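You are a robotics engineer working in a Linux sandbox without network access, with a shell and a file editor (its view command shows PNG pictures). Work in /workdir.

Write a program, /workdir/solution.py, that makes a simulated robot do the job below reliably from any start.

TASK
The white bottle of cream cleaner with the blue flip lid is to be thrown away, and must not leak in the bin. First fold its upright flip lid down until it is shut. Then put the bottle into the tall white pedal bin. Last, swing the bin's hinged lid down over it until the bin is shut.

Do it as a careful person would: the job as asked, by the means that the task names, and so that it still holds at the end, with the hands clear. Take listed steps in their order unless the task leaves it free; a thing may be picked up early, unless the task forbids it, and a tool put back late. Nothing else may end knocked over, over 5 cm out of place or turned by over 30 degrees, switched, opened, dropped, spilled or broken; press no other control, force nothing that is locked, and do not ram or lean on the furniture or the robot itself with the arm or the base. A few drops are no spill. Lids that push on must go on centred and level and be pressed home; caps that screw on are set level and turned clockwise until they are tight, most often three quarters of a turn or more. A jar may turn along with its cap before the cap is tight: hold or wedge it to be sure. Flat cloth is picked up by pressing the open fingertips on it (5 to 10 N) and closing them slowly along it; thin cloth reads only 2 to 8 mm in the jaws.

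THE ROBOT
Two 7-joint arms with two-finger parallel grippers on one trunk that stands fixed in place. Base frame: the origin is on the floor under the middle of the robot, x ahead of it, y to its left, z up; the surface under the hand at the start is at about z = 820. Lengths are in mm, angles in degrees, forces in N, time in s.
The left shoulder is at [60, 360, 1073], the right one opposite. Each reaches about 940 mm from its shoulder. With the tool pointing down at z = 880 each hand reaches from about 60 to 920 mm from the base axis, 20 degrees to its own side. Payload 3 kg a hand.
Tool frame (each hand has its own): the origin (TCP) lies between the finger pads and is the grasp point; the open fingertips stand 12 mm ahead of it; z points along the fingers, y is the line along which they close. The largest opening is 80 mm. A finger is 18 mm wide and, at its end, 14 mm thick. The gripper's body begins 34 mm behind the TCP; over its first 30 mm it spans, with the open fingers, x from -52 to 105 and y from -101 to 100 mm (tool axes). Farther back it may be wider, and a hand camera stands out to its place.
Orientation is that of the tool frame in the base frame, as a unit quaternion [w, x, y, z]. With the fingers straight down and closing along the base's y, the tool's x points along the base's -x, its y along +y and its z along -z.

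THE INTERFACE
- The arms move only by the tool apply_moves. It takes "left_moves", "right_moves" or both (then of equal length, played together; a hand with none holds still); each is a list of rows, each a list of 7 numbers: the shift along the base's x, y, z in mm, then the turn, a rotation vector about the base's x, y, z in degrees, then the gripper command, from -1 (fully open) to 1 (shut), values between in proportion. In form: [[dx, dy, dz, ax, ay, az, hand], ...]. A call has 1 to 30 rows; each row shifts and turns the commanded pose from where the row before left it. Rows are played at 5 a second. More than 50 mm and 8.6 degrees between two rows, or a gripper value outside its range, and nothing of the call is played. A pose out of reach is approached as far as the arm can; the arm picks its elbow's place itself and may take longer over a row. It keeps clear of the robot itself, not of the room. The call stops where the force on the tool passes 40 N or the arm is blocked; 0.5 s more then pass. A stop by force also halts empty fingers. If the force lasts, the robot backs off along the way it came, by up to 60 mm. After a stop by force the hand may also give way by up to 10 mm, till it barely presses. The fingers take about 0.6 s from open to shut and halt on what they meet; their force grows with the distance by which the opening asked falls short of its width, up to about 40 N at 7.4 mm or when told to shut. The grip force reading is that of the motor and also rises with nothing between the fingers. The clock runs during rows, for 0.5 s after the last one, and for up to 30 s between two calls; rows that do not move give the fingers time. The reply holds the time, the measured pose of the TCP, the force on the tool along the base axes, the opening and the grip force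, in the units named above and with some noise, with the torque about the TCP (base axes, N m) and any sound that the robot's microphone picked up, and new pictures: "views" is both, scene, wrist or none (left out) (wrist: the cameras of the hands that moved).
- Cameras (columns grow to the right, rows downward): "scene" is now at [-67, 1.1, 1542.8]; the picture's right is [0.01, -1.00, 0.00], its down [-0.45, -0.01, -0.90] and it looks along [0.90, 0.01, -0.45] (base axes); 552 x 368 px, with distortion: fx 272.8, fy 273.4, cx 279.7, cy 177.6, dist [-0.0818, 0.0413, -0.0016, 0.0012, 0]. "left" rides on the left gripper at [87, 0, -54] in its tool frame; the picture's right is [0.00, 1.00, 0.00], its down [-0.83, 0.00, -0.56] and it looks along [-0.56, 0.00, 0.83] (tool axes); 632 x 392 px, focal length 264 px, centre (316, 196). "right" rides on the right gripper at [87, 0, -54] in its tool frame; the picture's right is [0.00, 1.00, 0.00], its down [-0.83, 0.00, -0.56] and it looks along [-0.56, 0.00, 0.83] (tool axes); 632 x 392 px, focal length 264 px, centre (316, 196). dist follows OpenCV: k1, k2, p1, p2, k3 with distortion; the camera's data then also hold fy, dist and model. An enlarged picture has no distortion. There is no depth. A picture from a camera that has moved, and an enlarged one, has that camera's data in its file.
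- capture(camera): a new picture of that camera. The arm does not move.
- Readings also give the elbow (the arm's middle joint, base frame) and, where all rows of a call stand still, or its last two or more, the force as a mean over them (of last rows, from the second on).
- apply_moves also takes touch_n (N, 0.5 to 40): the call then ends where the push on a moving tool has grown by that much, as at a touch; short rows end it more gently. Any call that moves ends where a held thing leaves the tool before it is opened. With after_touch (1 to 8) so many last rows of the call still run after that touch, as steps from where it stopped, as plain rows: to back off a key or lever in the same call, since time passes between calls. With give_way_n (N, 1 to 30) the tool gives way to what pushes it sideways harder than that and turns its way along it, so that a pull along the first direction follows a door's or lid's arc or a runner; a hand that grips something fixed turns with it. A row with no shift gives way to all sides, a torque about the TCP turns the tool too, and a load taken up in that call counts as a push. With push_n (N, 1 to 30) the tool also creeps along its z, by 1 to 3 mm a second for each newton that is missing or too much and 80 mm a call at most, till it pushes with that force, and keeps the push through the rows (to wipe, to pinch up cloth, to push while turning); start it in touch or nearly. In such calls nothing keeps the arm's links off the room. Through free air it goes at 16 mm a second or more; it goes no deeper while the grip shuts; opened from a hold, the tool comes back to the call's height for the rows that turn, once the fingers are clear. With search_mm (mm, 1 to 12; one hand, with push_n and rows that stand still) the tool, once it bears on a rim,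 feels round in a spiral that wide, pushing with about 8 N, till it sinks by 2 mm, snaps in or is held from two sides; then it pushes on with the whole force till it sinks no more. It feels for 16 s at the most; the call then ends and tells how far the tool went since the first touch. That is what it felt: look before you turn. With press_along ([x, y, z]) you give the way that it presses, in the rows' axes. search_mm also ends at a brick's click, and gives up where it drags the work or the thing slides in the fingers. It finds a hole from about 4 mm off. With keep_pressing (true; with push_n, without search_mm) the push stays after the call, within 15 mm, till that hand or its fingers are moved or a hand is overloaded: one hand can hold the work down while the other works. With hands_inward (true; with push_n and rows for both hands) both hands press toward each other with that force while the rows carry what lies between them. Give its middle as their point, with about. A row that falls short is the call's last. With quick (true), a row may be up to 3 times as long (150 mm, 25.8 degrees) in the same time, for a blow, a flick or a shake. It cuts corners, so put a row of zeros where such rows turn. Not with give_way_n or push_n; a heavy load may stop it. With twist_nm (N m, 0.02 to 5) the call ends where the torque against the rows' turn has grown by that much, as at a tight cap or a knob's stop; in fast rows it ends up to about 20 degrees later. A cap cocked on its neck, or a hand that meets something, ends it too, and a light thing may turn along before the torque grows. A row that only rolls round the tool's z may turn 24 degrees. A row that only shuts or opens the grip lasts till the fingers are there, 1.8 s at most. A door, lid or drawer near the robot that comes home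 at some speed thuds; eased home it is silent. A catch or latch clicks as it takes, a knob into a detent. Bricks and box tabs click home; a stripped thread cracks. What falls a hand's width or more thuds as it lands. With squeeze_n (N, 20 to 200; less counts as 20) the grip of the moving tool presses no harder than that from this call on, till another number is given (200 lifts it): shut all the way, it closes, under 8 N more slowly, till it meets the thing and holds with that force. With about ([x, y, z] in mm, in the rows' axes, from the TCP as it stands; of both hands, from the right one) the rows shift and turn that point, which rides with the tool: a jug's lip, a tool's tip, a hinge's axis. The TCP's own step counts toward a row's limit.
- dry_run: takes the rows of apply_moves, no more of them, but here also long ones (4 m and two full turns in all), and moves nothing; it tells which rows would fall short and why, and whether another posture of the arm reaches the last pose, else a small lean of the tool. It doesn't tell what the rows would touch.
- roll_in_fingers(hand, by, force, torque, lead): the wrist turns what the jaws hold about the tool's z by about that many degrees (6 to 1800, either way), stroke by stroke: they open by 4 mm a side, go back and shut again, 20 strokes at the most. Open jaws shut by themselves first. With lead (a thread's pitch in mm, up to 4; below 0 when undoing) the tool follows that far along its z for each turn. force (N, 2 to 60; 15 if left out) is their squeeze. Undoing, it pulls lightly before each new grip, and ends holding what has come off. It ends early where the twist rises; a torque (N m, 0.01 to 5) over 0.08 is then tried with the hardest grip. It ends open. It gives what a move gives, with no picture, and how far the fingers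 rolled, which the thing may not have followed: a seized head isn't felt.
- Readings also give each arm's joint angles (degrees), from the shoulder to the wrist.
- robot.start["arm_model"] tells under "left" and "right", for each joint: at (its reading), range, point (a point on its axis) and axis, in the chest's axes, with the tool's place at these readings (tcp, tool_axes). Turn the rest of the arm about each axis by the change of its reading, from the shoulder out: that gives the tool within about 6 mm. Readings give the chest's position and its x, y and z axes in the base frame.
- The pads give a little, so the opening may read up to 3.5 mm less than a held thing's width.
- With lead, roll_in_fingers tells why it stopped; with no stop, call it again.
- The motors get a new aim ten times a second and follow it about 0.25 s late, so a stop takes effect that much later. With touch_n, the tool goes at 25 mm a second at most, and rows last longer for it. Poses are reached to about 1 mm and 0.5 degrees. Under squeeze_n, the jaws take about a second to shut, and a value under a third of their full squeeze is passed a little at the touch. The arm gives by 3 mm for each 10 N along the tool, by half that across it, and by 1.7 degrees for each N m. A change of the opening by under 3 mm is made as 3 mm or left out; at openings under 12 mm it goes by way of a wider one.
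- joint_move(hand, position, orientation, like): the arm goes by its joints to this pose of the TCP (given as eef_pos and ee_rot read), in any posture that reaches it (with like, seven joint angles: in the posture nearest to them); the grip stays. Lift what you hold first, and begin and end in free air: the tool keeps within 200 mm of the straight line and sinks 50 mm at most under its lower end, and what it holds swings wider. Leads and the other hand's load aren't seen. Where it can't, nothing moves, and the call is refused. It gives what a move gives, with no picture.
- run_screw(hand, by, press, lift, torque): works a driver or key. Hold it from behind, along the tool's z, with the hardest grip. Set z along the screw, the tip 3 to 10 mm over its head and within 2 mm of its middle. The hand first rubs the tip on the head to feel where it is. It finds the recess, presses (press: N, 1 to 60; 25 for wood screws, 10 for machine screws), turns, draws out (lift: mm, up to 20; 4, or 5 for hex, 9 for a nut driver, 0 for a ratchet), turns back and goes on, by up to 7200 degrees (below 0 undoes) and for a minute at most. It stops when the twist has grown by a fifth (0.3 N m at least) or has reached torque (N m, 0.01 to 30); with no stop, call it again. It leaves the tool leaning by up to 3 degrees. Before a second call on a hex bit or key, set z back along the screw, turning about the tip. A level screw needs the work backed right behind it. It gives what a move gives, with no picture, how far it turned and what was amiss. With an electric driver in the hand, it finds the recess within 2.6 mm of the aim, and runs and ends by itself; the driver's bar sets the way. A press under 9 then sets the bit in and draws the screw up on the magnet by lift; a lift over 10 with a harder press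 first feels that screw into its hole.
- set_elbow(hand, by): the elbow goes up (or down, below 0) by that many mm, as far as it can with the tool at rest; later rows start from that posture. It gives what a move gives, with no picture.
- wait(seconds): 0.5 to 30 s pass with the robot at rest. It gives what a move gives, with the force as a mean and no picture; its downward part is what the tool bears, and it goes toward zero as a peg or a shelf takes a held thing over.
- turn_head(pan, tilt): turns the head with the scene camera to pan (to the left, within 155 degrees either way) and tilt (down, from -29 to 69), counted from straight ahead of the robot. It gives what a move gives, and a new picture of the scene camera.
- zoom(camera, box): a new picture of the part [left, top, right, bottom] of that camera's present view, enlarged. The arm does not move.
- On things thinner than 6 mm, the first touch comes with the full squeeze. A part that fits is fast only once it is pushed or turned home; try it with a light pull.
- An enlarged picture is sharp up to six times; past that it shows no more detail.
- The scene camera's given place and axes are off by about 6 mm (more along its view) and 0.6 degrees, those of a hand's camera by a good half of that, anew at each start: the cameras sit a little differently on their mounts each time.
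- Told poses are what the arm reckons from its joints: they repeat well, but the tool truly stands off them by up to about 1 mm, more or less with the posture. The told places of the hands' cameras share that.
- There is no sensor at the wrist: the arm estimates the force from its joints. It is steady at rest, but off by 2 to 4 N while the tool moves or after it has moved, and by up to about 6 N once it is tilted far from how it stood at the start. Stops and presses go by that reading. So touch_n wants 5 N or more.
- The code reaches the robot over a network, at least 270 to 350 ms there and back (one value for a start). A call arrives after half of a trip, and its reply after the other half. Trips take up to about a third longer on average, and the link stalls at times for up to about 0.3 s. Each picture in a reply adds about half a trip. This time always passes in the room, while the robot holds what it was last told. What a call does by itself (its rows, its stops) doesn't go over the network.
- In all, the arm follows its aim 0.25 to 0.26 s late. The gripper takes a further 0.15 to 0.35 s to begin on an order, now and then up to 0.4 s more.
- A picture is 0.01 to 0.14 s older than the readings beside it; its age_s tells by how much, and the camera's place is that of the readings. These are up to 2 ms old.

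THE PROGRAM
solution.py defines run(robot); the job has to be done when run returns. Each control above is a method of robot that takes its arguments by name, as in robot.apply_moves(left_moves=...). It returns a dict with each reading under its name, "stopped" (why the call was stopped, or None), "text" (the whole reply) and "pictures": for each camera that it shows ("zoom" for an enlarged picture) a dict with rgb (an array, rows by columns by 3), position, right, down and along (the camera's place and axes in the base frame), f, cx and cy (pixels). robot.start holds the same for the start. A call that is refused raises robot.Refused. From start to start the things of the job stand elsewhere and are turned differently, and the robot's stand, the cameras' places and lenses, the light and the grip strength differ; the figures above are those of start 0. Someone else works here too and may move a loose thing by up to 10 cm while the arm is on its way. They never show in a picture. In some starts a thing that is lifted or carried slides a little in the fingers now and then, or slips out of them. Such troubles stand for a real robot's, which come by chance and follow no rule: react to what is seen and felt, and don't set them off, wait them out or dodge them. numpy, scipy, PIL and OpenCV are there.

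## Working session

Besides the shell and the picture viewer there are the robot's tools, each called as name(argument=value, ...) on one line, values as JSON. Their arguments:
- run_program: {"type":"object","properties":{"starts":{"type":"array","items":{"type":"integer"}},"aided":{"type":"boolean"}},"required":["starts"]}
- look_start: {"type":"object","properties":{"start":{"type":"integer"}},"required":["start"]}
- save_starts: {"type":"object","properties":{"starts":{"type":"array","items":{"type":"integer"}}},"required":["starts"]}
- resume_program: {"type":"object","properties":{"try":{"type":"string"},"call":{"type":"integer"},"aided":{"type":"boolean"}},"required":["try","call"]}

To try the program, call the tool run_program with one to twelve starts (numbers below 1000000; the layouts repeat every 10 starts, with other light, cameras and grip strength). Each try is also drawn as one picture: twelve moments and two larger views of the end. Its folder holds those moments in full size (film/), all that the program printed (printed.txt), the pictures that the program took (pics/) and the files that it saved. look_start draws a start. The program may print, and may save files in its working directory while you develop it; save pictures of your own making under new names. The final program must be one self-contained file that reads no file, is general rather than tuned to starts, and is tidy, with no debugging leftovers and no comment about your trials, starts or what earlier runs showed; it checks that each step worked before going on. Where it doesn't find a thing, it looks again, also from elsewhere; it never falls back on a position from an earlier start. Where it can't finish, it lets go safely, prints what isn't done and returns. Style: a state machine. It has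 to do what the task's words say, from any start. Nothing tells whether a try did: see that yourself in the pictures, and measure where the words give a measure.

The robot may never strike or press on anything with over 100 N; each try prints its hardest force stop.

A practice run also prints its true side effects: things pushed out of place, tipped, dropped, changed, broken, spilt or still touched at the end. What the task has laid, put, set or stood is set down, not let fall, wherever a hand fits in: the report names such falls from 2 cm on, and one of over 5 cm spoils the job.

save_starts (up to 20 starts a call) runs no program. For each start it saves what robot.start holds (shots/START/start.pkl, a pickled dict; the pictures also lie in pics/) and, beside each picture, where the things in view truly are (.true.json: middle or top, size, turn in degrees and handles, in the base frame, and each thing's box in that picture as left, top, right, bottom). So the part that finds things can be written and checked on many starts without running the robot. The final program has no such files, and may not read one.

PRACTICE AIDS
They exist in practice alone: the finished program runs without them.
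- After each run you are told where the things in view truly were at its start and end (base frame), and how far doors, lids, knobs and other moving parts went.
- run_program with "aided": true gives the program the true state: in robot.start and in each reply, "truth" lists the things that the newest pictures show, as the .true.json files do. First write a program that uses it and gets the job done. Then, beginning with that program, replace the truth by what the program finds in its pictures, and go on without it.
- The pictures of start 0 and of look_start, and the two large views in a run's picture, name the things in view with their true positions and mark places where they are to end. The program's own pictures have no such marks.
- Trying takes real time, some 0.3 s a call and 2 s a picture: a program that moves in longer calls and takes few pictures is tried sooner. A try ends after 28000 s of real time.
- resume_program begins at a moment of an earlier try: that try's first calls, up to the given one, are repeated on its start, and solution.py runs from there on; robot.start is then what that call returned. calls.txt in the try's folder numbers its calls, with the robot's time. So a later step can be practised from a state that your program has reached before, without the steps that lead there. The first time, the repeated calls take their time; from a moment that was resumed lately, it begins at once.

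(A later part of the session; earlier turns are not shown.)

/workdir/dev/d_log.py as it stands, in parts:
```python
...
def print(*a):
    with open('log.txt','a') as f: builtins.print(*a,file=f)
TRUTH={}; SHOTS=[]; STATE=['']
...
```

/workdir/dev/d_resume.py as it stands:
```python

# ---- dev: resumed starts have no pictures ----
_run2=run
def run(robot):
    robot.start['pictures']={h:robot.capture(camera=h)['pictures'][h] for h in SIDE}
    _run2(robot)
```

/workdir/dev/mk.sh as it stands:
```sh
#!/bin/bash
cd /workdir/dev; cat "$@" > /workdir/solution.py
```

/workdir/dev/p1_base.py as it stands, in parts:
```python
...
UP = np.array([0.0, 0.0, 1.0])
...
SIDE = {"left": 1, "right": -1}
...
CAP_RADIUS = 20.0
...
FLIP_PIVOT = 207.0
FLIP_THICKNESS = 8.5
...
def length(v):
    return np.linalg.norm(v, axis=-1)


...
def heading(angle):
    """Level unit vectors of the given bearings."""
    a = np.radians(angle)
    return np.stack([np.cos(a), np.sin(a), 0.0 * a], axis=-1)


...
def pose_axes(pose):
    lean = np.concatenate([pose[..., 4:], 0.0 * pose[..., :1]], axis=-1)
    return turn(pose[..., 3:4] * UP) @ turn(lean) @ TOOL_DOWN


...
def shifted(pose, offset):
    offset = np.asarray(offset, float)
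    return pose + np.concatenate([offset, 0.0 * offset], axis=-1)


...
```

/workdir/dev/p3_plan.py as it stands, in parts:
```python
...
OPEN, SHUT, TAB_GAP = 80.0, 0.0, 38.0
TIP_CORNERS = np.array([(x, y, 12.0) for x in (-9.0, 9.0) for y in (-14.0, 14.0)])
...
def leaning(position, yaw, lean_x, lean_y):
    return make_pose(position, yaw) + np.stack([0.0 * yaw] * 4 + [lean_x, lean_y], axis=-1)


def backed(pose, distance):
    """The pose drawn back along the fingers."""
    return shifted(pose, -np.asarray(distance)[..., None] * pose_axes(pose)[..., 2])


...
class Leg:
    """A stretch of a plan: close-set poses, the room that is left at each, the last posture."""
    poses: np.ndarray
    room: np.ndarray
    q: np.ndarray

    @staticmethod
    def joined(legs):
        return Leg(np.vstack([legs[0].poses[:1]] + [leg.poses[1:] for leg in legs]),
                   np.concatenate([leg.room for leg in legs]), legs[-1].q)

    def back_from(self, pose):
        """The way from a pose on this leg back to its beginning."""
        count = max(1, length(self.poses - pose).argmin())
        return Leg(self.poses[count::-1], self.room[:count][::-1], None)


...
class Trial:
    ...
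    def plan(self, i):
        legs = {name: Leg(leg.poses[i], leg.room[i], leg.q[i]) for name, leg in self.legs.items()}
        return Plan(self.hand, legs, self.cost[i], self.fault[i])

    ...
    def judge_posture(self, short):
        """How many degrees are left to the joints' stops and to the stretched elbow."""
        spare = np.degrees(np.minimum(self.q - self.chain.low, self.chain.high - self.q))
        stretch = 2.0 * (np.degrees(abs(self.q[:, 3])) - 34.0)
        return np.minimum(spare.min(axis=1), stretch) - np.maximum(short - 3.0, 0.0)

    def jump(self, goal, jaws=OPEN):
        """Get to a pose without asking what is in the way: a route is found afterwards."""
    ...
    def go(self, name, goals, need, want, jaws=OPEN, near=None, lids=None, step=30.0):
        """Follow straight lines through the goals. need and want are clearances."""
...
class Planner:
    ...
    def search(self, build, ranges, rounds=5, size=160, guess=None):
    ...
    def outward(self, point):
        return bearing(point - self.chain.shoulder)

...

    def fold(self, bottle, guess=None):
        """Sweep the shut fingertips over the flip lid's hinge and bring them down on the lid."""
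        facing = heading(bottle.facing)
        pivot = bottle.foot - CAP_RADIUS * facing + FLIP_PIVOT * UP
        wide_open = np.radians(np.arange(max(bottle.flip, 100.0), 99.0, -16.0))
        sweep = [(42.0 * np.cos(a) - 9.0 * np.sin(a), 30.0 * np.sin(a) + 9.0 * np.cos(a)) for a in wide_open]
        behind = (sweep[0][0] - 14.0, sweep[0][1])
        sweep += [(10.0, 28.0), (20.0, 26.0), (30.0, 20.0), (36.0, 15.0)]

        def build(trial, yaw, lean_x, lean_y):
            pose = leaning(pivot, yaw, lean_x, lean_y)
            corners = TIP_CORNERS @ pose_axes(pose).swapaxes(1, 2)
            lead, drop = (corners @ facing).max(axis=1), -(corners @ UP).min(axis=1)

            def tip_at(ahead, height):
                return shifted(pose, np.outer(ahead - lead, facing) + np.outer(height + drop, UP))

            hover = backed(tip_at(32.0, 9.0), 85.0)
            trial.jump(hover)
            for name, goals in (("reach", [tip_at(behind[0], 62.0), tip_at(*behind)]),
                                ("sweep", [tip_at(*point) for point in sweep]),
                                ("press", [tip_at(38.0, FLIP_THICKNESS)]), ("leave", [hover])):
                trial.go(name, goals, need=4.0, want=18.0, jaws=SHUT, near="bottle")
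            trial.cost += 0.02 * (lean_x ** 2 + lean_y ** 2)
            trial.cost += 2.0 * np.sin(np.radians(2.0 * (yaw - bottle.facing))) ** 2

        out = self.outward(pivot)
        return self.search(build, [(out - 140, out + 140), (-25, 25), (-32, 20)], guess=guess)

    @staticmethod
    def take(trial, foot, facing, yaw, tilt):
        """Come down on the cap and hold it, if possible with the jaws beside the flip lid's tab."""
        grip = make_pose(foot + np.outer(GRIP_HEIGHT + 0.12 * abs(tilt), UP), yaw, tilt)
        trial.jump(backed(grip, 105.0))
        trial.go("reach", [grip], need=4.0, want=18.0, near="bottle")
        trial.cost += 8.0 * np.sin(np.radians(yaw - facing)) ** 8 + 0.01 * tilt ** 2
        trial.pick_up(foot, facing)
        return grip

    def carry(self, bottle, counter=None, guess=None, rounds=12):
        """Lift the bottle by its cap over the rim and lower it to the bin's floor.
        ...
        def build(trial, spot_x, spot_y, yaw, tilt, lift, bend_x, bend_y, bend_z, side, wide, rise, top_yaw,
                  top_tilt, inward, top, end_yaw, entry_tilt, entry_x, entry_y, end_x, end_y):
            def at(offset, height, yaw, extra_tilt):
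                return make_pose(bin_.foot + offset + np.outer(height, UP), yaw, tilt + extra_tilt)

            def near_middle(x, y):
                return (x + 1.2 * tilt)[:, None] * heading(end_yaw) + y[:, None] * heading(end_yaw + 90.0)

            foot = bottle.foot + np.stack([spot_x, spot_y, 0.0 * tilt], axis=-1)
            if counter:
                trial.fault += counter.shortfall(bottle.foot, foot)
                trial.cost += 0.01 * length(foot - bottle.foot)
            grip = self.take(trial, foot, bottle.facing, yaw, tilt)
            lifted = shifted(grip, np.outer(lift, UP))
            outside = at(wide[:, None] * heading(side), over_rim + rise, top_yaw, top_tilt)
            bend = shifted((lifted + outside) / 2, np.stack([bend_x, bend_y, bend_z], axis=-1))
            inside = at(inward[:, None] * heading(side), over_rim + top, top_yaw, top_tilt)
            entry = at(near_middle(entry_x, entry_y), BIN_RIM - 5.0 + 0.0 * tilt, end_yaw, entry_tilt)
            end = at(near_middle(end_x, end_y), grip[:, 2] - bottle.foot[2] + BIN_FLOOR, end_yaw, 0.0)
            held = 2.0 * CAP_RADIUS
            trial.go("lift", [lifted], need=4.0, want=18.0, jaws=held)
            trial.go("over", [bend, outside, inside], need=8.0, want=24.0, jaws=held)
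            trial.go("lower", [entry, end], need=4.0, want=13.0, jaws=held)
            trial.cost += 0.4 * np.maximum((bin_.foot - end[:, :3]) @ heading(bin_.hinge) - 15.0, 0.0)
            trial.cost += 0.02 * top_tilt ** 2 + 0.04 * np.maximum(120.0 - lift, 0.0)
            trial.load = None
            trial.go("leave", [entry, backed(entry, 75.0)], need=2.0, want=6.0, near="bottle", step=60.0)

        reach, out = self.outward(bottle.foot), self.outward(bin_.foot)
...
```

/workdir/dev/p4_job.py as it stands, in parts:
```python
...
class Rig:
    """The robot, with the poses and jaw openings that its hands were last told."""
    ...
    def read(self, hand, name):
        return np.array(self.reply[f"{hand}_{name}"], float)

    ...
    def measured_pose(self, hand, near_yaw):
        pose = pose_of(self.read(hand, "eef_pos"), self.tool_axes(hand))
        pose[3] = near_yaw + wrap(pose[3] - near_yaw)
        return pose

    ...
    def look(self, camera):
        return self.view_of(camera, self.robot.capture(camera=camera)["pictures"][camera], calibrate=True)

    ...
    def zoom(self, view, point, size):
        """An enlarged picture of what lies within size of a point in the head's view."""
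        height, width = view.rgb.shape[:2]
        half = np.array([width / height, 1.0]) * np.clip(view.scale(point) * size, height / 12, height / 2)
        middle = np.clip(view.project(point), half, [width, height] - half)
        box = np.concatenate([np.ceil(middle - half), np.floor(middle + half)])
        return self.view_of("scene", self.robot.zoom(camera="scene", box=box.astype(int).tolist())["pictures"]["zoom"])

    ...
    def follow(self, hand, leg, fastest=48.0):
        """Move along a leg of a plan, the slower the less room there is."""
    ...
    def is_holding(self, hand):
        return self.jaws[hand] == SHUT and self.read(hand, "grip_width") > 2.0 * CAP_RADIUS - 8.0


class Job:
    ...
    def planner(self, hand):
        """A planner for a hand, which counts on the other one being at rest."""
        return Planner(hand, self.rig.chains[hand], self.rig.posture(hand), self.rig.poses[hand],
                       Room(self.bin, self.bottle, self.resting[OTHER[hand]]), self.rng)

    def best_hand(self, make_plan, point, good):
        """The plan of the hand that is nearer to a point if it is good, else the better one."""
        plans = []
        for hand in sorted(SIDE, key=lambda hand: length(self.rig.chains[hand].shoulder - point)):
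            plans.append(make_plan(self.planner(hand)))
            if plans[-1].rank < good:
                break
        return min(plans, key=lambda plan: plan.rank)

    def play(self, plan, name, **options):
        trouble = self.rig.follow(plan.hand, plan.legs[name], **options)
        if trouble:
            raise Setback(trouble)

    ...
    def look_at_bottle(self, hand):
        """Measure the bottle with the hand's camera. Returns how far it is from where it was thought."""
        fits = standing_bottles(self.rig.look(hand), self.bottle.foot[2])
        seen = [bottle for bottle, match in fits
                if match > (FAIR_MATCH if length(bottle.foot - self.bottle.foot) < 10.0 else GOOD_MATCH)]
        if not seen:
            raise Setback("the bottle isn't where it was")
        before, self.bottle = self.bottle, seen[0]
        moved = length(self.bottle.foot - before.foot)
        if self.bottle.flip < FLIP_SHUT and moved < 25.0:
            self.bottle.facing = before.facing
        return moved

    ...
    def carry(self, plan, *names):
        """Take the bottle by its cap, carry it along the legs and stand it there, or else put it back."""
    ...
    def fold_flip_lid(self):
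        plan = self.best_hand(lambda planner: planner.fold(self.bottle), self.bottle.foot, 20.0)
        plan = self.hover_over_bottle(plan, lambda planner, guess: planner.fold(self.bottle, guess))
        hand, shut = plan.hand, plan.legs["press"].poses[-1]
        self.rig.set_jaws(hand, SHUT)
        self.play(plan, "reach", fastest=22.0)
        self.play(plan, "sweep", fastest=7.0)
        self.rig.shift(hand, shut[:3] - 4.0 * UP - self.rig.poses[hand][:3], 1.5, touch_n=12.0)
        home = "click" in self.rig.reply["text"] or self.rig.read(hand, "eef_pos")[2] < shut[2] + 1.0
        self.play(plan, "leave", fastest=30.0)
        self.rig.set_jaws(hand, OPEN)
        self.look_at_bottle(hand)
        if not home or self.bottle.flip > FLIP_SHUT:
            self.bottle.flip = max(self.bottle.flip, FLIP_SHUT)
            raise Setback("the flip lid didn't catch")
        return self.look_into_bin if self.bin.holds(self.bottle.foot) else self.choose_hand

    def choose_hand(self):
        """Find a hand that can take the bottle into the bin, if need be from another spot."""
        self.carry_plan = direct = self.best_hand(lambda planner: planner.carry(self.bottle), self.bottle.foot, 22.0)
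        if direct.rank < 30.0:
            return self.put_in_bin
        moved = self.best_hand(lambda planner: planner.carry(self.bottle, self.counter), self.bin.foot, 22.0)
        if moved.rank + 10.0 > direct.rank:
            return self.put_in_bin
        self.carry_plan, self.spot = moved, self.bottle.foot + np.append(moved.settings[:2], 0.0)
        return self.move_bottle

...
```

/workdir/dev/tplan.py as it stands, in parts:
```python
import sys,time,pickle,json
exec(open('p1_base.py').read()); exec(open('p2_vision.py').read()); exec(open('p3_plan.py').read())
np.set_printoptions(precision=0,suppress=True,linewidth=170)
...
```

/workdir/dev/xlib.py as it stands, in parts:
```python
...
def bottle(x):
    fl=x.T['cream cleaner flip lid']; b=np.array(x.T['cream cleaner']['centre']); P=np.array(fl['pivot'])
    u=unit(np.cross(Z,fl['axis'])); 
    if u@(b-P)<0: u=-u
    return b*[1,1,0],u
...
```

View /workdir/m.png

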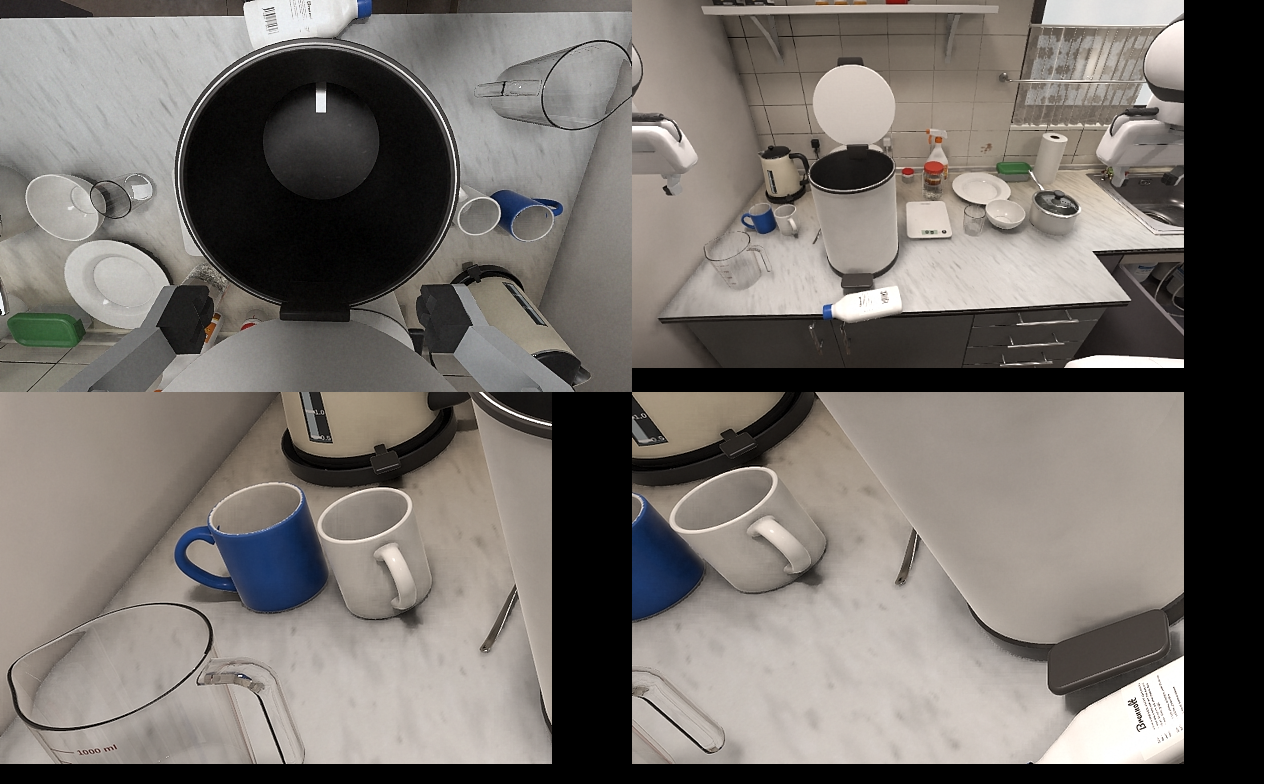

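```bash
cd /workdir/dev
python3 - <<'EOF'
s=open('p3_plan.py').read()
a=s.index('    def fold(self'); b=s.index('    @staticmethod\n    def take')
s=s[:a]+'''    def fold(self, bottle, guess=None):
        """Push the flip lid over its hinge with the shut fingertips and press it home.

        The bottle tips easily, so it is always the tips' foremost corner that meets the lid,
        far from the hinge, and never a side of a finger that could wedge on the lid's edge.
        """
        facing = heading(bottle.facing)
        pivot = bottle.foot - CAP_RADIUS * facing + FLIP_PIVOT * UP
        angles = np.linspace(max(bottle.flip, 90.0) + 8.0, 18.0, 8)

        def lid_axes(angle):
            c, s, _ = heading(angle)
            return c * facing + s * UP, c * UP - s * facing

        def build(trial, yaw, lean_x, lean_y):
            pose = leaning(pivot, yaw, lean_x, lean_y)
            axes = pose_axes(pose)
            corners = TIP_CORNERS @ axes.swapaxes(1, 2)

            def touching(angle):
                (along, top), (_, normal) = lid_axes(angle), lid_axes(min(angle, 90.0))
                weights = np.exp(-corners @ lid_axes(np.interp(angle, [18.0, 90.0], [0.0, 90.0]))[1] / 3.0)
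                contact = (weights[..., None] * corners).sum(axis=1) / weights.sum(axis=1)[:, None]
                contact -= np.outer(contact @ normal - (corners @ normal).min(axis=1), normal)
                target = np.interp(angle, [18.0, 60.0], [27.0, 32.0]) * along + FLIP_THICKNESS * top
                return shifted(pose, target + 10.0 * min(along @ facing, 0.0) * facing - contact)

            behind, hover = shifted(touching(angles[0]), -10.0 * facing), backed(touching(0.0), 85.0)
            trial.jump(hover)
            for name, goals in (("reach", [shifted(behind, 42.0 * UP), behind]), ("sweep", map(touching, angles)),
                                ("press", [touching(0.0)]), ("leave", [hover])):
                trial.go(name, goals, need=4.0, want=18.0, jaws=SHUT, near="bottle")
            overhang = -np.degrees(np.arcsin(axes[..., 2] @ facing))
            trial.fault += np.maximum(overhang - 12.0, 0.0)
            trial.cost += 0.02 * (lean_x ** 2 + lean_y ** 2) + 0.3 * np.maximum(overhang, 0.0)

        out = self.outward(pivot)
        return self.search(build, [(out - 140, out + 140), (-25, 25), (-32, 20)], guess=guess)

'''+s[b:]
s=s.replace('''        """How many degrees are left to the joints' stops and to the stretched elbow."""
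        spare = np.degrees(np.minimum(self.q - self.chain.low, self.chain.high - self.q))
        stretch = 2.0 * (np.degrees(abs(self.q[:, 3])) - 34.0)
        return np.minimum(spare.min(axis=1), stretch) - np.maximum(short - 3.0, 0.0)
''','''        """How many degrees are left to the joints' stops and to the stretched elbow and wrist."""
        spare = np.degrees(np.minimum(self.q - self.chain.low, self.chain.high - self.q)).min(axis=1)
        elbow, wrist = np.degrees(abs(self.q[:, [3, 5]])).T
        return np.minimum.reduce([spare, 2.0 * (elbow - 34.0), 10.0 + wrist]) - np.maximum(short - 3.0, 0.0)
''')
s=s.replace('''            trial.cost += 0.02 * top_tilt ** 2 + 0.04 * np.maximum(120.0 - lift, 0.0)
''','''            trial.cost += 0.02 * top_tilt ** 2 + 0.04 * np.maximum(120.0 - lift, 0.0)
            over_floor = np.minimum(foot[:, 0], bin_.foot[0] - 50.0) - np.minimum(bend[:, 0], outside[:, 0])
            trial.cost += 0.05 * np.maximum(over_floor, 0.0)
''')
open('p3_plan.py','w').write(s)
s=open('p4_job.py').read()
s=s.replace('''        """The plan of the hand that is nearer to a point if it is good, else the better one."""
        plans = []
        for hand in sorted(SIDE, key=lambda hand: length(self.rig.chains[hand].shoulder - point)):
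            plans.append(make_plan(self.planner(hand)))
            if plans[-1].rank < good:
                break
        return min(plans, key=lambda plan: plan.rank)
''','''        """Plan for the hands in turn, first the one nearer to a point, till a plan is good enough."""
        plans = []
        for hand in sorted(SIDE, key=lambda hand: length(self.rig.chains[hand].shoulder - point)) * rounds:
            plans.append(make_plan(self.planner(hand)))
            best = min(plans, key=lambda plan: plan.rank)
            if best.rank < good * (0.8 + 0.2 * len(plans)):
                break
        return best
''').replace("def best_hand(self, make_plan, point, good):","def best_hand(self, make_plan, point, good, rounds=3):")
s=s.replace("planner.carry(self.bottle), self.bottle.foot, 22.0)","planner.carry(self.bottle), self.bottle.foot, 22.0, 1)")
s=s.replace('''        self.play(plan, "sweep", fastest=7.0)
''','''        self.rig.look(hand)
        sweep = plan.legs["sweep"]
        self.rig.follow(hand, Leg(sweep.poses[:5], sweep.room[:4], None), fastest=6.0)
        self.rig.look(hand)
        self.rig.follow(hand, Leg(sweep.poses[4:], sweep.room[4:], None), fastest=6.0)
''')
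open('p4_job.py','w').write(s)
EOF
python3 tplan.py fc 0 1 2 3 4 > a.txt & python3 tplan.py fc 5 6 7 8 9 > b.txt; wait; cat a.txt b.txt | cut -c1-200 | awk '/layout/ || $6<3'
```

```text
layout 0
  f     left   cost  18.4 fault    0.0 t 0.8 start:119 reach:94 sweep:93 press:82 leave:108 [-51.   0. -25.]
  f     right  cost   2.7 fault    0.0 t 0.8 start:165 reach:99 sweep:93 press:81 leave:109 [-1. -1. -0.]
layout 1
  f     right  cost  28.7 fault    0.0 t 0.8 start:68 reach:17 sweep:17 press:21 leave:35 [ 71.  20. -28.]
  c     right  cost  83.7 fault    0.0 t 4.7 start:12 reach:10 lift:7 over:17 lower:4 leave:6 [   0.    0.   46.   13.   20.  -69. -100.    9.  206.  217.   44.   59.   13.  120.   42.   49.    8.    
layout 2
  f     left   cost  21.5 fault    0.1 t 0.9 start:60 reach:9 sweep:32 press:82 leave:60 [-108.    3.  -12.]
  c     left   cost  11.6 fault    0.0 t 4.7 start:33 reach:38 lift:22 over:25 lower:10 leave:10 [  0.   0. -74.   6. 128.  -3.   7.   0. 255. 182.  43. -10.   2.  65.  33. -66.  -5.   1.   1.   4.  -
  f     right  cost   2.8 fault    0.0 t 0.8 start:147 reach:100 sweep:93 press:81 leave:109 [2. 1. 3.]
  c     right  cost   9.6 fault    0.0 t 4.4 start:153 reach:48 lift:72 over:25 lower:11 leave:11 [  0.   0.  35.  -4. 144.  -5.  11.  20. 252. 174.  39.  63.   7.  93.  32. 101.  -1.   5.  -0.   6.  
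layout 3
  f     left   cost   3.9 fault    0.0 t 0.8 start:82 reach:57 sweep:59 press:70 leave:76 [ 0. -0. -1.]
  c     left   cost   9.3 fault    0.0 t 4.9 start:68 reach:48 lift:56 over:25 lower:11 leave:11 [  0.   0.  16.  -1. 125. -10. -25.   5. 252. 159.  50. -33.   0.  29.  22. -18.  -4.   3.  -0.   6.  -
  f     right  cost   2.6 fault    0.0 t 0.8 start:148 reach:100 sweep:93 press:81 leave:109 [-0.  1. -0.]
  c     right  cost   9.1 fault    0.0 t 4.7 start:148 reach:48 lift:71 over:26 lower:11 leave:10 [  0.   0.  11.   9. 138.   3. -43.  30. 262. 185.  40.  33.   4.  93.  36.  82.   1.   4.  -0.   3.  
layout 4
  f     right  cost   3.1 fault    0.0 t 0.9 start:165 reach:100 sweep:93 press:81 leave:109 [-1.  0. -1.]
layout 5
  f     left   cost   3.8 fault    0.0 t 0.8 start:119 reach:82 sweep:92 press:81 leave:109 [-0.  1. -0.]
  c     left   cost   9.7 fault    0.0 t 5.1 start:121 reach:48 lift:76 over:24 lower:11 leave:11 [  0.   0.  -6.   5. 140.   5.  47.  59. 210. 166.  37.  -1.   4. 100.  34.  -2.  -8.  -4.   0.   5.  
  f     right  cost   2.7 fault    0.0 t 0.8 start:159 reach:100 sweep:93 press:81 leave:109 [-0. -0. -0.]
layout 6
  f     right  cost   3.1 fault    0.0 t 0.9 start:55 reach:72 sweep:58 press:55 leave:55 [ 0. -0.  0.]
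  c     right  cost  16.1 fault    0.0 t 5.0 start:53 reach:48 lift:58 over:24 lower:9 leave:9 [  0.   0. -14.  10. 169. -34.  -1.  50. 241. 201.  50.  26.   9. 106.  32.  56.   6.   5.   2.   4.   1.
layout 7
  f     left   cost  17.4 fault    0.0 t 0.9 start:23 reach:18 sweep:18 press:16 leave:23 [-198.   11.   16.]
  f     right  cost   2.4 fault    0.0 t 0.8 start:99 reach:100 sweep:93 press:81 leave:98 [ 1. -0. -0.]
  c     right  cost  22.3 fault    0.0 t 5.2 start:117 reach:48 lift:75 over:24 lower:9 leave:9 [   0.    0.   34.    2.  195. -114.    8.  108.  177.  187.   28.   89.    9.   48.   36.   66.   -2.  
layout 8
  f     left   cost   3.3 fault    0.0 t 0.8 start:26 reach:24 sweep:19 press:22 leave:23 [-0.  0. -1.]
  c     left   cost   9.6 fault    0.0 t 4.5 start:26 reach:25 lift:25 over:25 lower:11 leave:10 [  0.   0. -74.  -0. 179.  11. -26.  29. 226. 174.  43.   2.   1.  49.  27. -64.   7.  14.   1.   6.   
  f     right  cost   3.0 fault    0.0 t 0.8 start:25 reach:25 sweep:22 press:25 leave:24 [ 2. -1. -1.]
  c     right  cost   9.5 fault    0.0 t 4.3 start:27 reach:18 lift:18 over:25 lower:11 leave:10 [  0.   0.  -7.   7. 224.  16. -19.  60. 232. 182.  32.  31.   5.  85.  39.  83.   0.   6.  -0.   4.  -
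layout 9
  f     left   cost   3.8 fault    0.0 t 0.8 start:105 reach:100 sweep:92 press:81 leave:105 [-1. -0. -0.]
  c     left   cost   9.2 fault    0.0 t 4.8 start:108 reach:48 lift:76 over:26 lower:11 leave:11 [  0.   0.   0.  -1. 202. -10.  50.  66. 230. 150.  41.  22.   4.  86.  35. -27.   5.  11.  -0.   6.  
  f     right  cost   2.6 fault    0.0 t 0.8 start:116 reach:100 sweep:92 press:81 leave:109 [-1. -0. -1.]
  c     right  cost   9.3 fault    0.0 t 4.5 start:111 reach:48 lift:70 over:24 lower:11 leave:11 [  0.   0. -33.   6. 134.   3.  25.  31. 236. 172.  43.  37.   7. 110.  29.  40.   7.  10.   0.   4.  
```

```bash
cd /workdir/dev; cat > d_drop.py <<'EOF'

# ---- dev: let the bottle go at a random row of the first carry ----
DROPPED=[]
DROP_RANGE=(5,26)
_step=Rig.step_through
def _dropping(self,hand,poses,**o):
    if STATE[0]=='put_in_bin' and not DROPPED and len(poses)>20 and self.is_holding(hand):
        seed=int(abs(np.sum(self.robot.start['pictures']['scene']['position']))*1000)%100003
        k=int(np.random.default_rng(seed).integers(*DROP_RANGE)); DROPPED.append(k)
        path=np.vstack([self.poses[hand],poses[:k+3]]); axes=pose_axes(path)
        turns=Rotation.from_matrix(axes[1:]@axes[:-1].swapaxes(1,2)).as_rotvec(degrees=True)
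        rows=np.column_stack([np.diff(path[:,:3],axis=0),turns,np.where(np.arange(k+3)>=k,-0.15,1.)])
        print('NOTE drop at row',k,'of',len(poses),poses[k][:3])
        self.reply=self.robot.apply_moves(**{hand+'_moves':rows.tolist()}); self.poses[hand]=self.measured_pose(hand,path[-1,3])
        _step(self,hand,self.poses[hand][None]); return 'dropped'
    return _step(self,hand,poses,**o)
Rig.step_through=_dropping
EOF
cat > d_stop.py <<'EOF'

def _stop(self):
    STATE[0]='after'
    v=self.rig.look('scene'); c=np.array(TRUTH['cream cleaner flip lid']['centre']); print('NOTE',TRUTH['cream cleaner'],TRUTH['cream cleaner flip lid'])
    if c[2]>800: self.rig.zoom(v,c,120.); self.rig.zoom(v,c,240.)
    self.bin=self.bottle=None
for _n in ('find_bottle','shut_bin','fold_flip_lid'):
    def _w(f):
        def g(self): return _stop(self) if DROPPED else f(self)
        g.__name__=f.__name__; return g
    setattr(Job,_n,_w(getattr(Job,_n)))
EOF
./mk.sh p1_base.py p2_vision.py p3_plan.py p4_job.py d_log.py d_drop.py d_stop.py
```

```text
(no output)
```

run_program(starts=[41,44,45,46,47,48,49,50,51,52,53,55], aided=true)

```text
start 41: the program ran to its end; ended at 123 s after 49 calls; force stops 0; side effects: tumbler was pushed out of place; picture: runs/026_start41/film.png
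truly, at the start (base frame, mm): cream cleaner flip lid middle [744.0, -149.0, 1046.0], turned to 100.0 degrees (shut 0.0, open 150.0); cream cleaner middle [718.0, -158.0, 923.0], turned -72.0 degrees; pedal bin middle [742.0, 44.0, 992.0], turned -176.0 degrees; pedal bin lid middle [752.0, -104.0, 1294.0], turned to 94.0 degrees (shut 0.0, open 94.0)
truly, at the end (base frame, mm): cream cleaner flip lid middle [917.0, -111.0, 843.0], turned to 0.0 degrees (shut 0.0, open 150.0); cream cleaner middle [825.0, -166.0, 843.0], turned -59.0 degrees; pedal bin middle [742.0, 44.0, 992.0], turned -176.0 degrees; pedal bin lid middle [752.0, -104.0, 1294.0], turned to 94.0 degrees (shut 0.0, open 94.0)
truly, parts that move: cream cleaner flip lid turns from 0 (shut) to 150 (open) degrees: 100 at the start, -0 to 100 on the way, 0 at the end; pedal bin lid turns from 0 (shut) to 94 (open) degrees: 94 at the start, 94 to 94 on the way, 94 at the end; kitchen scale tare button slides from 0 (shut) to 2 (open) mm: -0 at the start, -0 to -0 on the way, -0 at the end; pedal turns from 0 (shut) to 6 (open) degrees: -0 at the start, -0 to -0 on the way, -0 at the end; top drawer of the left unit slides from 0 (shut) to 635 (open) mm: 0 at the start, 0 to 0 on the way, 0 at the end

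start 44: the program ran to its end; ended at 129 s after 55 calls; force stops 0; side effects: none; picture: runs/026_start44/film.png
truly, at the start (base frame, mm): cream cleaner flip lid middle [716.0, -317.0, 1046.0], turned to 100.0 degrees (shut 0.0, open 150.0); cream cleaner middle [727.0, -292.0, 923.0], turned 156.0 degrees; pedal bin middle [670.0, 237.0, 992.0], turned -96.0 degrees; pedal bin lid middle [817.0, 221.0, 1294.0], turned to 94.0 degrees (shut 0.0, open 94.0)
truly, at the end (base frame, mm): cream cleaner flip lid middle [807.0, 134.0, 843.0], turned to 0.0 degrees (shut 0.0, open 150.0); cream cleaner middle [723.0, 66.0, 843.0], turned 129.0 degrees; pedal bin middle [670.0, 237.0, 992.0], turned -96.0 degrees; pedal bin lid middle [817.0, 221.0, 1294.0], turned to 94.0 degrees (shut 0.0, open 94.0)
truly, parts that move: cream cleaner flip lid turns from 0 (shut) to 150 (open) degrees: 100 at the start, -0 to 100 on the way, 0 at the end; pedal bin lid turns from 0 (shut) to 94 (open) degrees: 94 at the start, 94 to 94 on the way, 94 at the end; kitchen scale tare button slides from 0 (shut) to 2 (open) mm: -0 at the start, -0 to -0 on the way, -0 at the end; top drawer of the left unit slides from 0 (shut) to 635 (open) mm: 0 at the start, 0 to 0 on the way, 0 at the end; pedal turns from 0 (shut) to 6 (open) degrees: -0 at the start, -0 to -0 on the way, -0 at the end

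start 45: the program ran to its end; ended at 90 s after 39 calls; force stops 0; side effects: cream cleaner on the floor; picture: runs/026_start45/film.png
truly, at the start (base frame, mm): cream cleaner flip lid middle [495.0, -189.0, 1046.0], turned to 100.0 degrees (shut 0.0, open 150.0); cream cleaner middle [519.0, -177.0, 923.0], turned 116.0 degrees; pedal bin middle [700.0, 190.0, 992.0], turned -90.0 degrees; pedal bin lid middle [848.0, 190.0, 1294.0], turned to 94.0 degrees (shut 0.0, open 94.0)
truly, at the end (base frame, mm): cream cleaner flip lid middle [207.0, -294.0, 23.0], turned to 0.0 degrees (shut 0.0, open 150.0); cream cleaner middle [311.0, -265.0, 23.0], turned -74.0 degrees; pedal bin middle [700.0, 190.0, 992.0], turned -90.0 degrees; pedal bin lid middle [848.0, 189.0, 1294.0], turned to 94.0 degrees (shut 0.0, open 94.0)
truly, parts that move: cream cleaner flip lid turns from 0 (shut) to 150 (open) degrees: 100 at the start, -0 to 100 on the way, 0 at the end; pedal bin lid turns from 0 (shut) to 94 (open) degrees: 94 at the start, 93.8 to 94 on the way, 94 at the end; kitchen scale tare button slides from 0 (shut) to 2 (open) mm: -0 at the start, -0 to -0 on the way, -0 at the end; pedal turns from 0 (shut) to 6 (open) degrees: -0 at the start, -0 to -0 on the way, -0 at the end

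start 46: the program ran to its end; ended at 78 s after 40 calls; force stops 0; side effects: none; picture: runs/026_start46/film.png
truly, at the start (base frame, mm): cream cleaner flip lid middle [717.0, -219.0, 1046.0], turned to 100.0 degrees (shut 0.0, open 150.0); cream cleaner middle [696.0, -202.0, 923.0], turned -129.0 degrees; pedal bin middle [680.0, 86.0, 992.0], turned -11.0 degrees; pedal bin lid middle [707.0, 231.0, 1294.0], turned to 94.0 degrees (shut 0.0, open 94.0)
truly, at the end (base frame, mm): cream cleaner flip lid middle [684.0, -327.0, 843.0], turned to 0.0 degrees (shut 0.0, open 150.0); cream cleaner middle [656.0, -223.0, 843.0], turned 15.0 degrees; pedal bin middle [680.0, 86.0, 992.0], turned -11.0 degrees; pedal bin lid middle [707.0, 231.0, 1294.0], turned to 94.0 degrees (shut 0.0, open 94.0)
truly, parts that move: cream cleaner flip lid turns from 0 (shut) to 150 (open) degrees: 100 at the start, -0 to 100 on the way, 0 at the end; pedal bin lid turns from 0 (shut) to 94 (open) degrees: 94 at the start, 94 to 94 on the way, 94 at the end; pedal turns from 0 (shut) to 6 (open) degrees: -0 at the start, -0 to -0 on the way, -0 at the end; kitchen scale tare button slides from 0 (shut) to 2 (open) mm: -0 at the start, -0 to -0 on the way, -0 at the end; top drawer of the left unit slides from 0 (shut) to 635 (open) mm: 0 at the start, 0 to 0 on the way, 0 at the end

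start 47: the program ran to its end; ended at 69 s after 38 calls; force stops 0; side effects: cream cleaner on the floor; picture: runs/026_start47/film.png
truly, at the start (base frame, mm): cream cleaner flip lid middle [459.0, -282.0, 1046.0], turned to 100.0 degrees (shut 0.0, open 150.0); cream cleaner middle [476.0, -260.0, 923.0], turned 142.0 degrees; pedal bin middle [484.0, 119.0, 992.0], turned 176.0 degrees; pedal bin lid middle [475.0, -29.0, 1294.0], turned to 94.0 degrees (shut 0.0, open 94.0)
truly, at the end (base frame, mm): cream cleaner middle [275.0, 89.0, 23.0], turned -168.0 degrees; pedal bin middle [484.0, 119.0, 992.0], turned 176.0 degrees; pedal bin lid middle [475.0, -29.0, 1294.0], turned to 94.0 degrees (shut 0.0, open 94.0)
truly, parts that move: cream cleaner flip lid turns from 0 (shut) to 150 (open) degrees: 100 at the start, -0 to 100 on the way, 0 at the end; pedal bin lid turns from 0 (shut) to 94 (open) degrees: 94 at the start, 94 to 94 on the way, 94 at the end; kitchen scale tare button slides from 0 (shut) to 2 (open) mm: -0 at the start, -0 to -0 on the way, -0 at the end; top drawer of the left unit slides from 0 (shut) to 635 (open) mm: 0 at the start, 0 to 0 on the way, 0 at the end

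start 48: the program ran to its end; ended at 71 s after 40 calls; force stops 0; side effects: none; picture: runs/026_start48/film.png
truly, at the start (base frame, mm): cream cleaner flip lid middle [396.0, -29.0, 1046.0], turned to 100.0 degrees (shut 0.0, open 150.0); cream cleaner middle [413.0, -51.0, 923.0], turned 38.0 degrees; pedal bin middle [550.0, 140.0, 992.0], turned -90.0 degrees; pedal bin lid middle [698.0, 140.0, 1294.0], turned to 94.0 degrees (shut 0.0, open 94.0)
truly, at the end (base frame, mm): cream cleaner flip lid middle [411.0, -49.0, 1030.0], turned to -0.0 degrees (shut 0.0, open 150.0); cream cleaner middle [411.0, -48.0, 923.0], turned 39.0 degrees; pedal bin middle [550.0, 140.0, 992.0], turned -90.0 degrees; pedal bin lid middle [698.0, 140.0, 1294.0], turned to 94.0 degrees (shut 0.0, open 94.0); measuring jug middle [450.0, 505.0, 892.0], turned -90.0 degrees
truly, parts that move: cream cleaner flip lid turns from 0 (shut) to 150 (open) degrees: 100 at the start, -0 to 100 on the way, -0 at the end; pedal bin lid turns from 0 (shut) to 94 (open) degrees: 94 at the start, 94 to 94 on the way, 94 at the end; pedal turns from 0 (shut) to 6 (open) degrees: -0 at the start, -0 to -0 on the way, -0 at the end; kitchen scale tare button slides from 0 (shut) to 2 (open) mm: -0 at the start, -0 to -0 on the way, -0 at the end

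start 49: the program ran to its end; ended at 69 s after 40 calls; force stops 0; side effects: none; picture: runs/026_start49/film.png
truly, at the start (base frame, mm): cream cleaner flip lid middle [467.0, -176.0, 1046.0], turned to 100.0 degrees (shut 0.0, open 150.0); cream cleaner middle [492.0, -186.0, 923.0], turned 69.0 degrees; pedal bin middle [600.0, 140.0, 992.0], turned -90.0 degrees; pedal bin lid middle [748.0, 140.0, 1294.0], turned to 94.0 degrees (shut 0.0, open 94.0)
truly, at the end (base frame, mm): cream cleaner flip lid middle [492.0, -185.0, 1030.0], turned to -0.0 degrees (shut 0.0, open 150.0); cream cleaner middle [492.0, -185.0, 923.0], turned 70.0 degrees; pedal bin middle [600.0, 140.0, 992.0], turned -90.0 degrees; pedal bin lid middle [748.0, 140.0, 1294.0], turned to 94.0 degrees (shut 0.0, open 94.0)
truly, parts that move: cream cleaner flip lid turns from 0 (shut) to 150 (open) degrees: 100 at the start, -0 to 100 on the way, -0 at the end; pedal bin lid turns from 0 (shut) to 94 (open) degrees: 94 at the start, 94 to 94 on the way, 94 at the end; kitchen scale tare button slides from 0 (shut) to 2 (open) mm: -0 at the start, -0 to -0 on the way, -0 at the end; pedal turns from 0 (shut) to 6 (open) degrees: -0 at the start, -0 to -0 on the way, -0 at the end

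start 50: the program ran to its end; ended at 118 s after 50 calls; force stops 0; side effects: none; picture: runs/026_start50/film.png
truly, at the start (base frame, mm): cream cleaner flip lid middle [629.0, -266.0, 1046.0], turned to 100.0 degrees (shut 0.0, open 150.0); cream cleaner middle [621.0, -292.0, 923.0], turned -17.0 degrees; pedal bin middle [684.0, 177.0, 992.0], turned 5.0 degrees; pedal bin lid middle [671.0, 324.0, 1294.0], turned to 94.0 degrees (shut 0.0, open 94.0)
truly, at the end (base frame, mm): cream cleaner flip lid middle [649.0, 146.0, 1054.0], turned to -0.0 degrees (shut 0.0, open 150.0); cream cleaner middle [649.0, 146.0, 947.0], turned -71.0 degrees; pedal bin middle [684.0, 177.0, 992.0], turned 5.0 degrees; pedal bin lid middle [671.0, 324.0, 1294.0], turned to 94.0 degrees (shut 0.0, open 94.0)
truly, parts that move: cream cleaner flip lid turns from 0 (shut) to 150 (open) degrees: 100 at the start, -0 to 100 on the way, -0 at the end; pedal bin lid turns from 0 (shut) to 94 (open) degrees: 94 at the start, 94 to 94 on the way, 94 at the end; pedal turns from 0 (shut) to 6 (open) degrees: -0 at the start, -0 to -0 on the way, -0 at the end; kitchen scale tare button slides from 0 (shut) to 2 (open) mm: -0 at the start, -0 to -0 on the way, -0 at the end; top drawer of the left unit slides from 0 (shut) to 635 (open) mm: 0 at the start, 0 to 0 on the way, 0 at the end

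start 51: the program ran to its end; ended at 127 s after 48 calls; force stops 0; side effects: cream cleaner on the floor; picture: runs/026_start51/film.png
truly, at the start (base frame, mm): cream cleaner flip lid middle [744.0, -149.0, 1046.0], turned to 100.0 degrees (shut 0.0, open 150.0); cream cleaner middle [718.0, -158.0, 923.0], turned -72.0 degrees; pedal bin middle [742.0, 44.0, 992.0], turned -176.0 degrees; pedal bin lid middle [752.0, -104.0, 1294.0], turned to 94.0 degrees (shut 0.0, open 94.0)
truly, at the end (base frame, mm): cream cleaner middle [639.0, 79.0, 23.0], turned -16.0 degrees; pedal bin middle [742.0, 44.0, 992.0], turned -176.0 degrees; pedal bin lid middle [752.0, -104.0, 1294.0], turned to 94.0 degrees (shut 0.0, open 94.0)
truly, parts that move: cream cleaner flip lid turns from 0 (shut) to 150 (open) degrees: 100 at the start, -0 to 100 on the way, 0 at the end; pedal bin lid turns from 0 (shut) to 94 (open) degrees: 94 at the start, 94 to 94 on the way, 94 at the end; kitchen scale tare button slides from 0 (shut) to 2 (open) mm: -0 at the start, -0 to -0 on the way, -0 at the end; pedal turns from 0 (shut) to 6 (open) degrees: -0 at the start, -0 to -0 on the way, -0 at the end; top drawer of the left unit slides from 0 (shut) to 635 (open) mm: 0 at the start, 0 to 0 on the way, 0 at the end

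start 52: the program ran to its end; ended at 68 s after 39 calls; force stops 0; side effects: none; picture: runs/026_start52/film.png
truly, at the start (base frame, mm): cream cleaner flip lid middle [420.0, -313.0, 1046.0], turned to 100.0 degrees (shut 0.0, open 150.0); cream cleaner middle [429.0, -287.0, 923.0], turned 161.0 degrees; pedal bin middle [500.0, 140.0, 992.0], turned -90.0 degrees; pedal bin lid middle [648.0, 140.0, 1294.0], turned to 94.0 degrees (shut 0.0, open 94.0); spice jar middle [875.0, 253.0, 1620.0], turned -82.0 degrees; kettle lid middle [881.0, 545.0, 1035.0], turned to -0.0 degrees (shut 0.0, open 82.0)
truly, at the end (base frame, mm): cream cleaner flip lid middle [428.0, -286.0, 1030.0], turned to -0.0 degrees (shut 0.0, open 150.0); cream cleaner middle [428.0, -287.0, 923.0], turned 165.0 degrees; pedal bin middle [500.0, 140.0, 992.0], turned -90.0 degrees; pedal bin lid middle [648.0, 140.0, 1294.0], turned to 94.0 degrees (shut 0.0, open 94.0); measuring jug middle [400.0, 505.0, 892.0], turned -90.0 degrees
truly, parts that move: cream cleaner flip lid turns from 0 (shut) to 150 (open) degrees: 100 at the start, -0 to 100 on the way, -0 at the end; pedal bin lid turns from 0 (shut) to 94 (open) degrees: 94 at the start, 94 to 94 on the way, 94 at the end; kettle lid turns from 0 (shut) to 82 (open) degrees: -0 at the start, -0 to -0 on the way, -0 at the end; kitchen scale tare button slides from 0 (shut) to 2 (open) mm: -0 at the start, -0 to -0 on the way, -0 at the end; top drawer of the left unit slides from 0 (shut) to 635 (open) mm: 0 at the start, 0 to 0 on the way, 0 at the end

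start 53: the program ran to its end; ended at 75 s after 41 calls; force stops 0; side effects: none; picture: runs/026_start53/film.png
truly, at the start (base frame, mm): cream cleaner flip lid middle [472.0, -211.0, 1046.0], turned to 100.0 degrees (shut 0.0, open 150.0); cream cleaner middle [491.0, -191.0, 923.0], turned 137.0 degrees; pedal bin middle [500.0, 190.0, 992.0], turned -90.0 degrees; pedal bin lid middle [648.0, 190.0, 1294.0], turned to 94.0 degrees (shut 0.0, open 94.0); saucepan lid middle [632.0, -550.0, 935.0], turned 0.0 degrees; rice cooker lid middle [883.0, 250.0, 1035.0], turned -90.0 degrees
truly, at the end (base frame, mm): cream cleaner flip lid middle [476.0, 279.0, 1051.0], turned to -0.0 degrees (shut 0.0, open 150.0); cream cleaner middle [489.0, 252.0, 948.0], turned -155.0 degrees; pedal bin middle [500.0, 190.0, 992.0], turned -90.0 degrees; pedal bin lid middle [648.0, 190.0, 1294.0], turned to 94.0 degrees (shut 0.0, open 94.0); measuring jug middle [400.0, 555.0, 892.0], turned -90.0 degrees
truly, parts that move: cream cleaner flip lid turns from 0 (shut) to 150 (open) degrees: 100 at the start, -0 to 100 on the way, -0 at the end; pedal bin lid turns from 0 (shut) to 94 (open) degrees: 94 at the start, 94 to 94 on the way, 94 at the end; kitchen scale tare button slides from 0 (shut) to 2 (open) mm: -0 at the start, -0 to -0 on the way, -0 at the end; pedal turns from 0 (shut) to 6 (open) degrees: -0 at the start, -0 to -0 on the way, -0 at the end; rice cooker heat dial turns from 210 (shut) to 0 (open) degrees: 210 at the start, 210 to 210 on the way, 210 at the end

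start 55: the program ran to its end; ended at 83 s after 40 calls; force stops 0; side effects: none; picture: runs/026_start55/film.png
truly, at the start (base frame, mm): cream cleaner flip lid middle [495.0, -189.0, 1046.0], turned to 100.0 degrees (shut 0.0, open 150.0); cream cleaner middle [519.0, -177.0, 923.0], turned 116.0 degrees; pedal bin middle [700.0, 190.0, 992.0], turned -90.0 degrees; pedal bin lid middle [848.0, 190.0, 1294.0], turned to 94.0 degrees (shut 0.0, open 94.0)
truly, at the end (base frame, mm): cream cleaner flip lid middle [783.0, 24.0, 861.0], turned to 0.0 degrees (shut 0.0, open 150.0); cream cleaner middle [676.0, 28.0, 852.0], turned 88.0 degrees; pedal bin middle [700.0, 190.0, 992.0], turned -90.0 degrees; pedal bin lid middle [848.0, 190.0, 1294.0], turned to 94.0 degrees (shut 0.0, open 94.0)
truly, parts that move: cream cleaner flip lid turns from 0 (shut) to 150 (open) degrees: 100 at the start, -0 to 100 on the way, 0 at the end; pedal bin lid turns from 0 (shut) to 94 (open) degrees: 94 at the start, 94 to 94 on the way, 94 at the end; kitchen scale tare button slides from 0 (shut) to 2 (open) mm: -0 at the start, -0 to -0 on the way, -0 at the end; pedal turns from 0 (shut) to 6 (open) degrees: -0 at the start, -0 to -0 on the way, -0 at the end
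```

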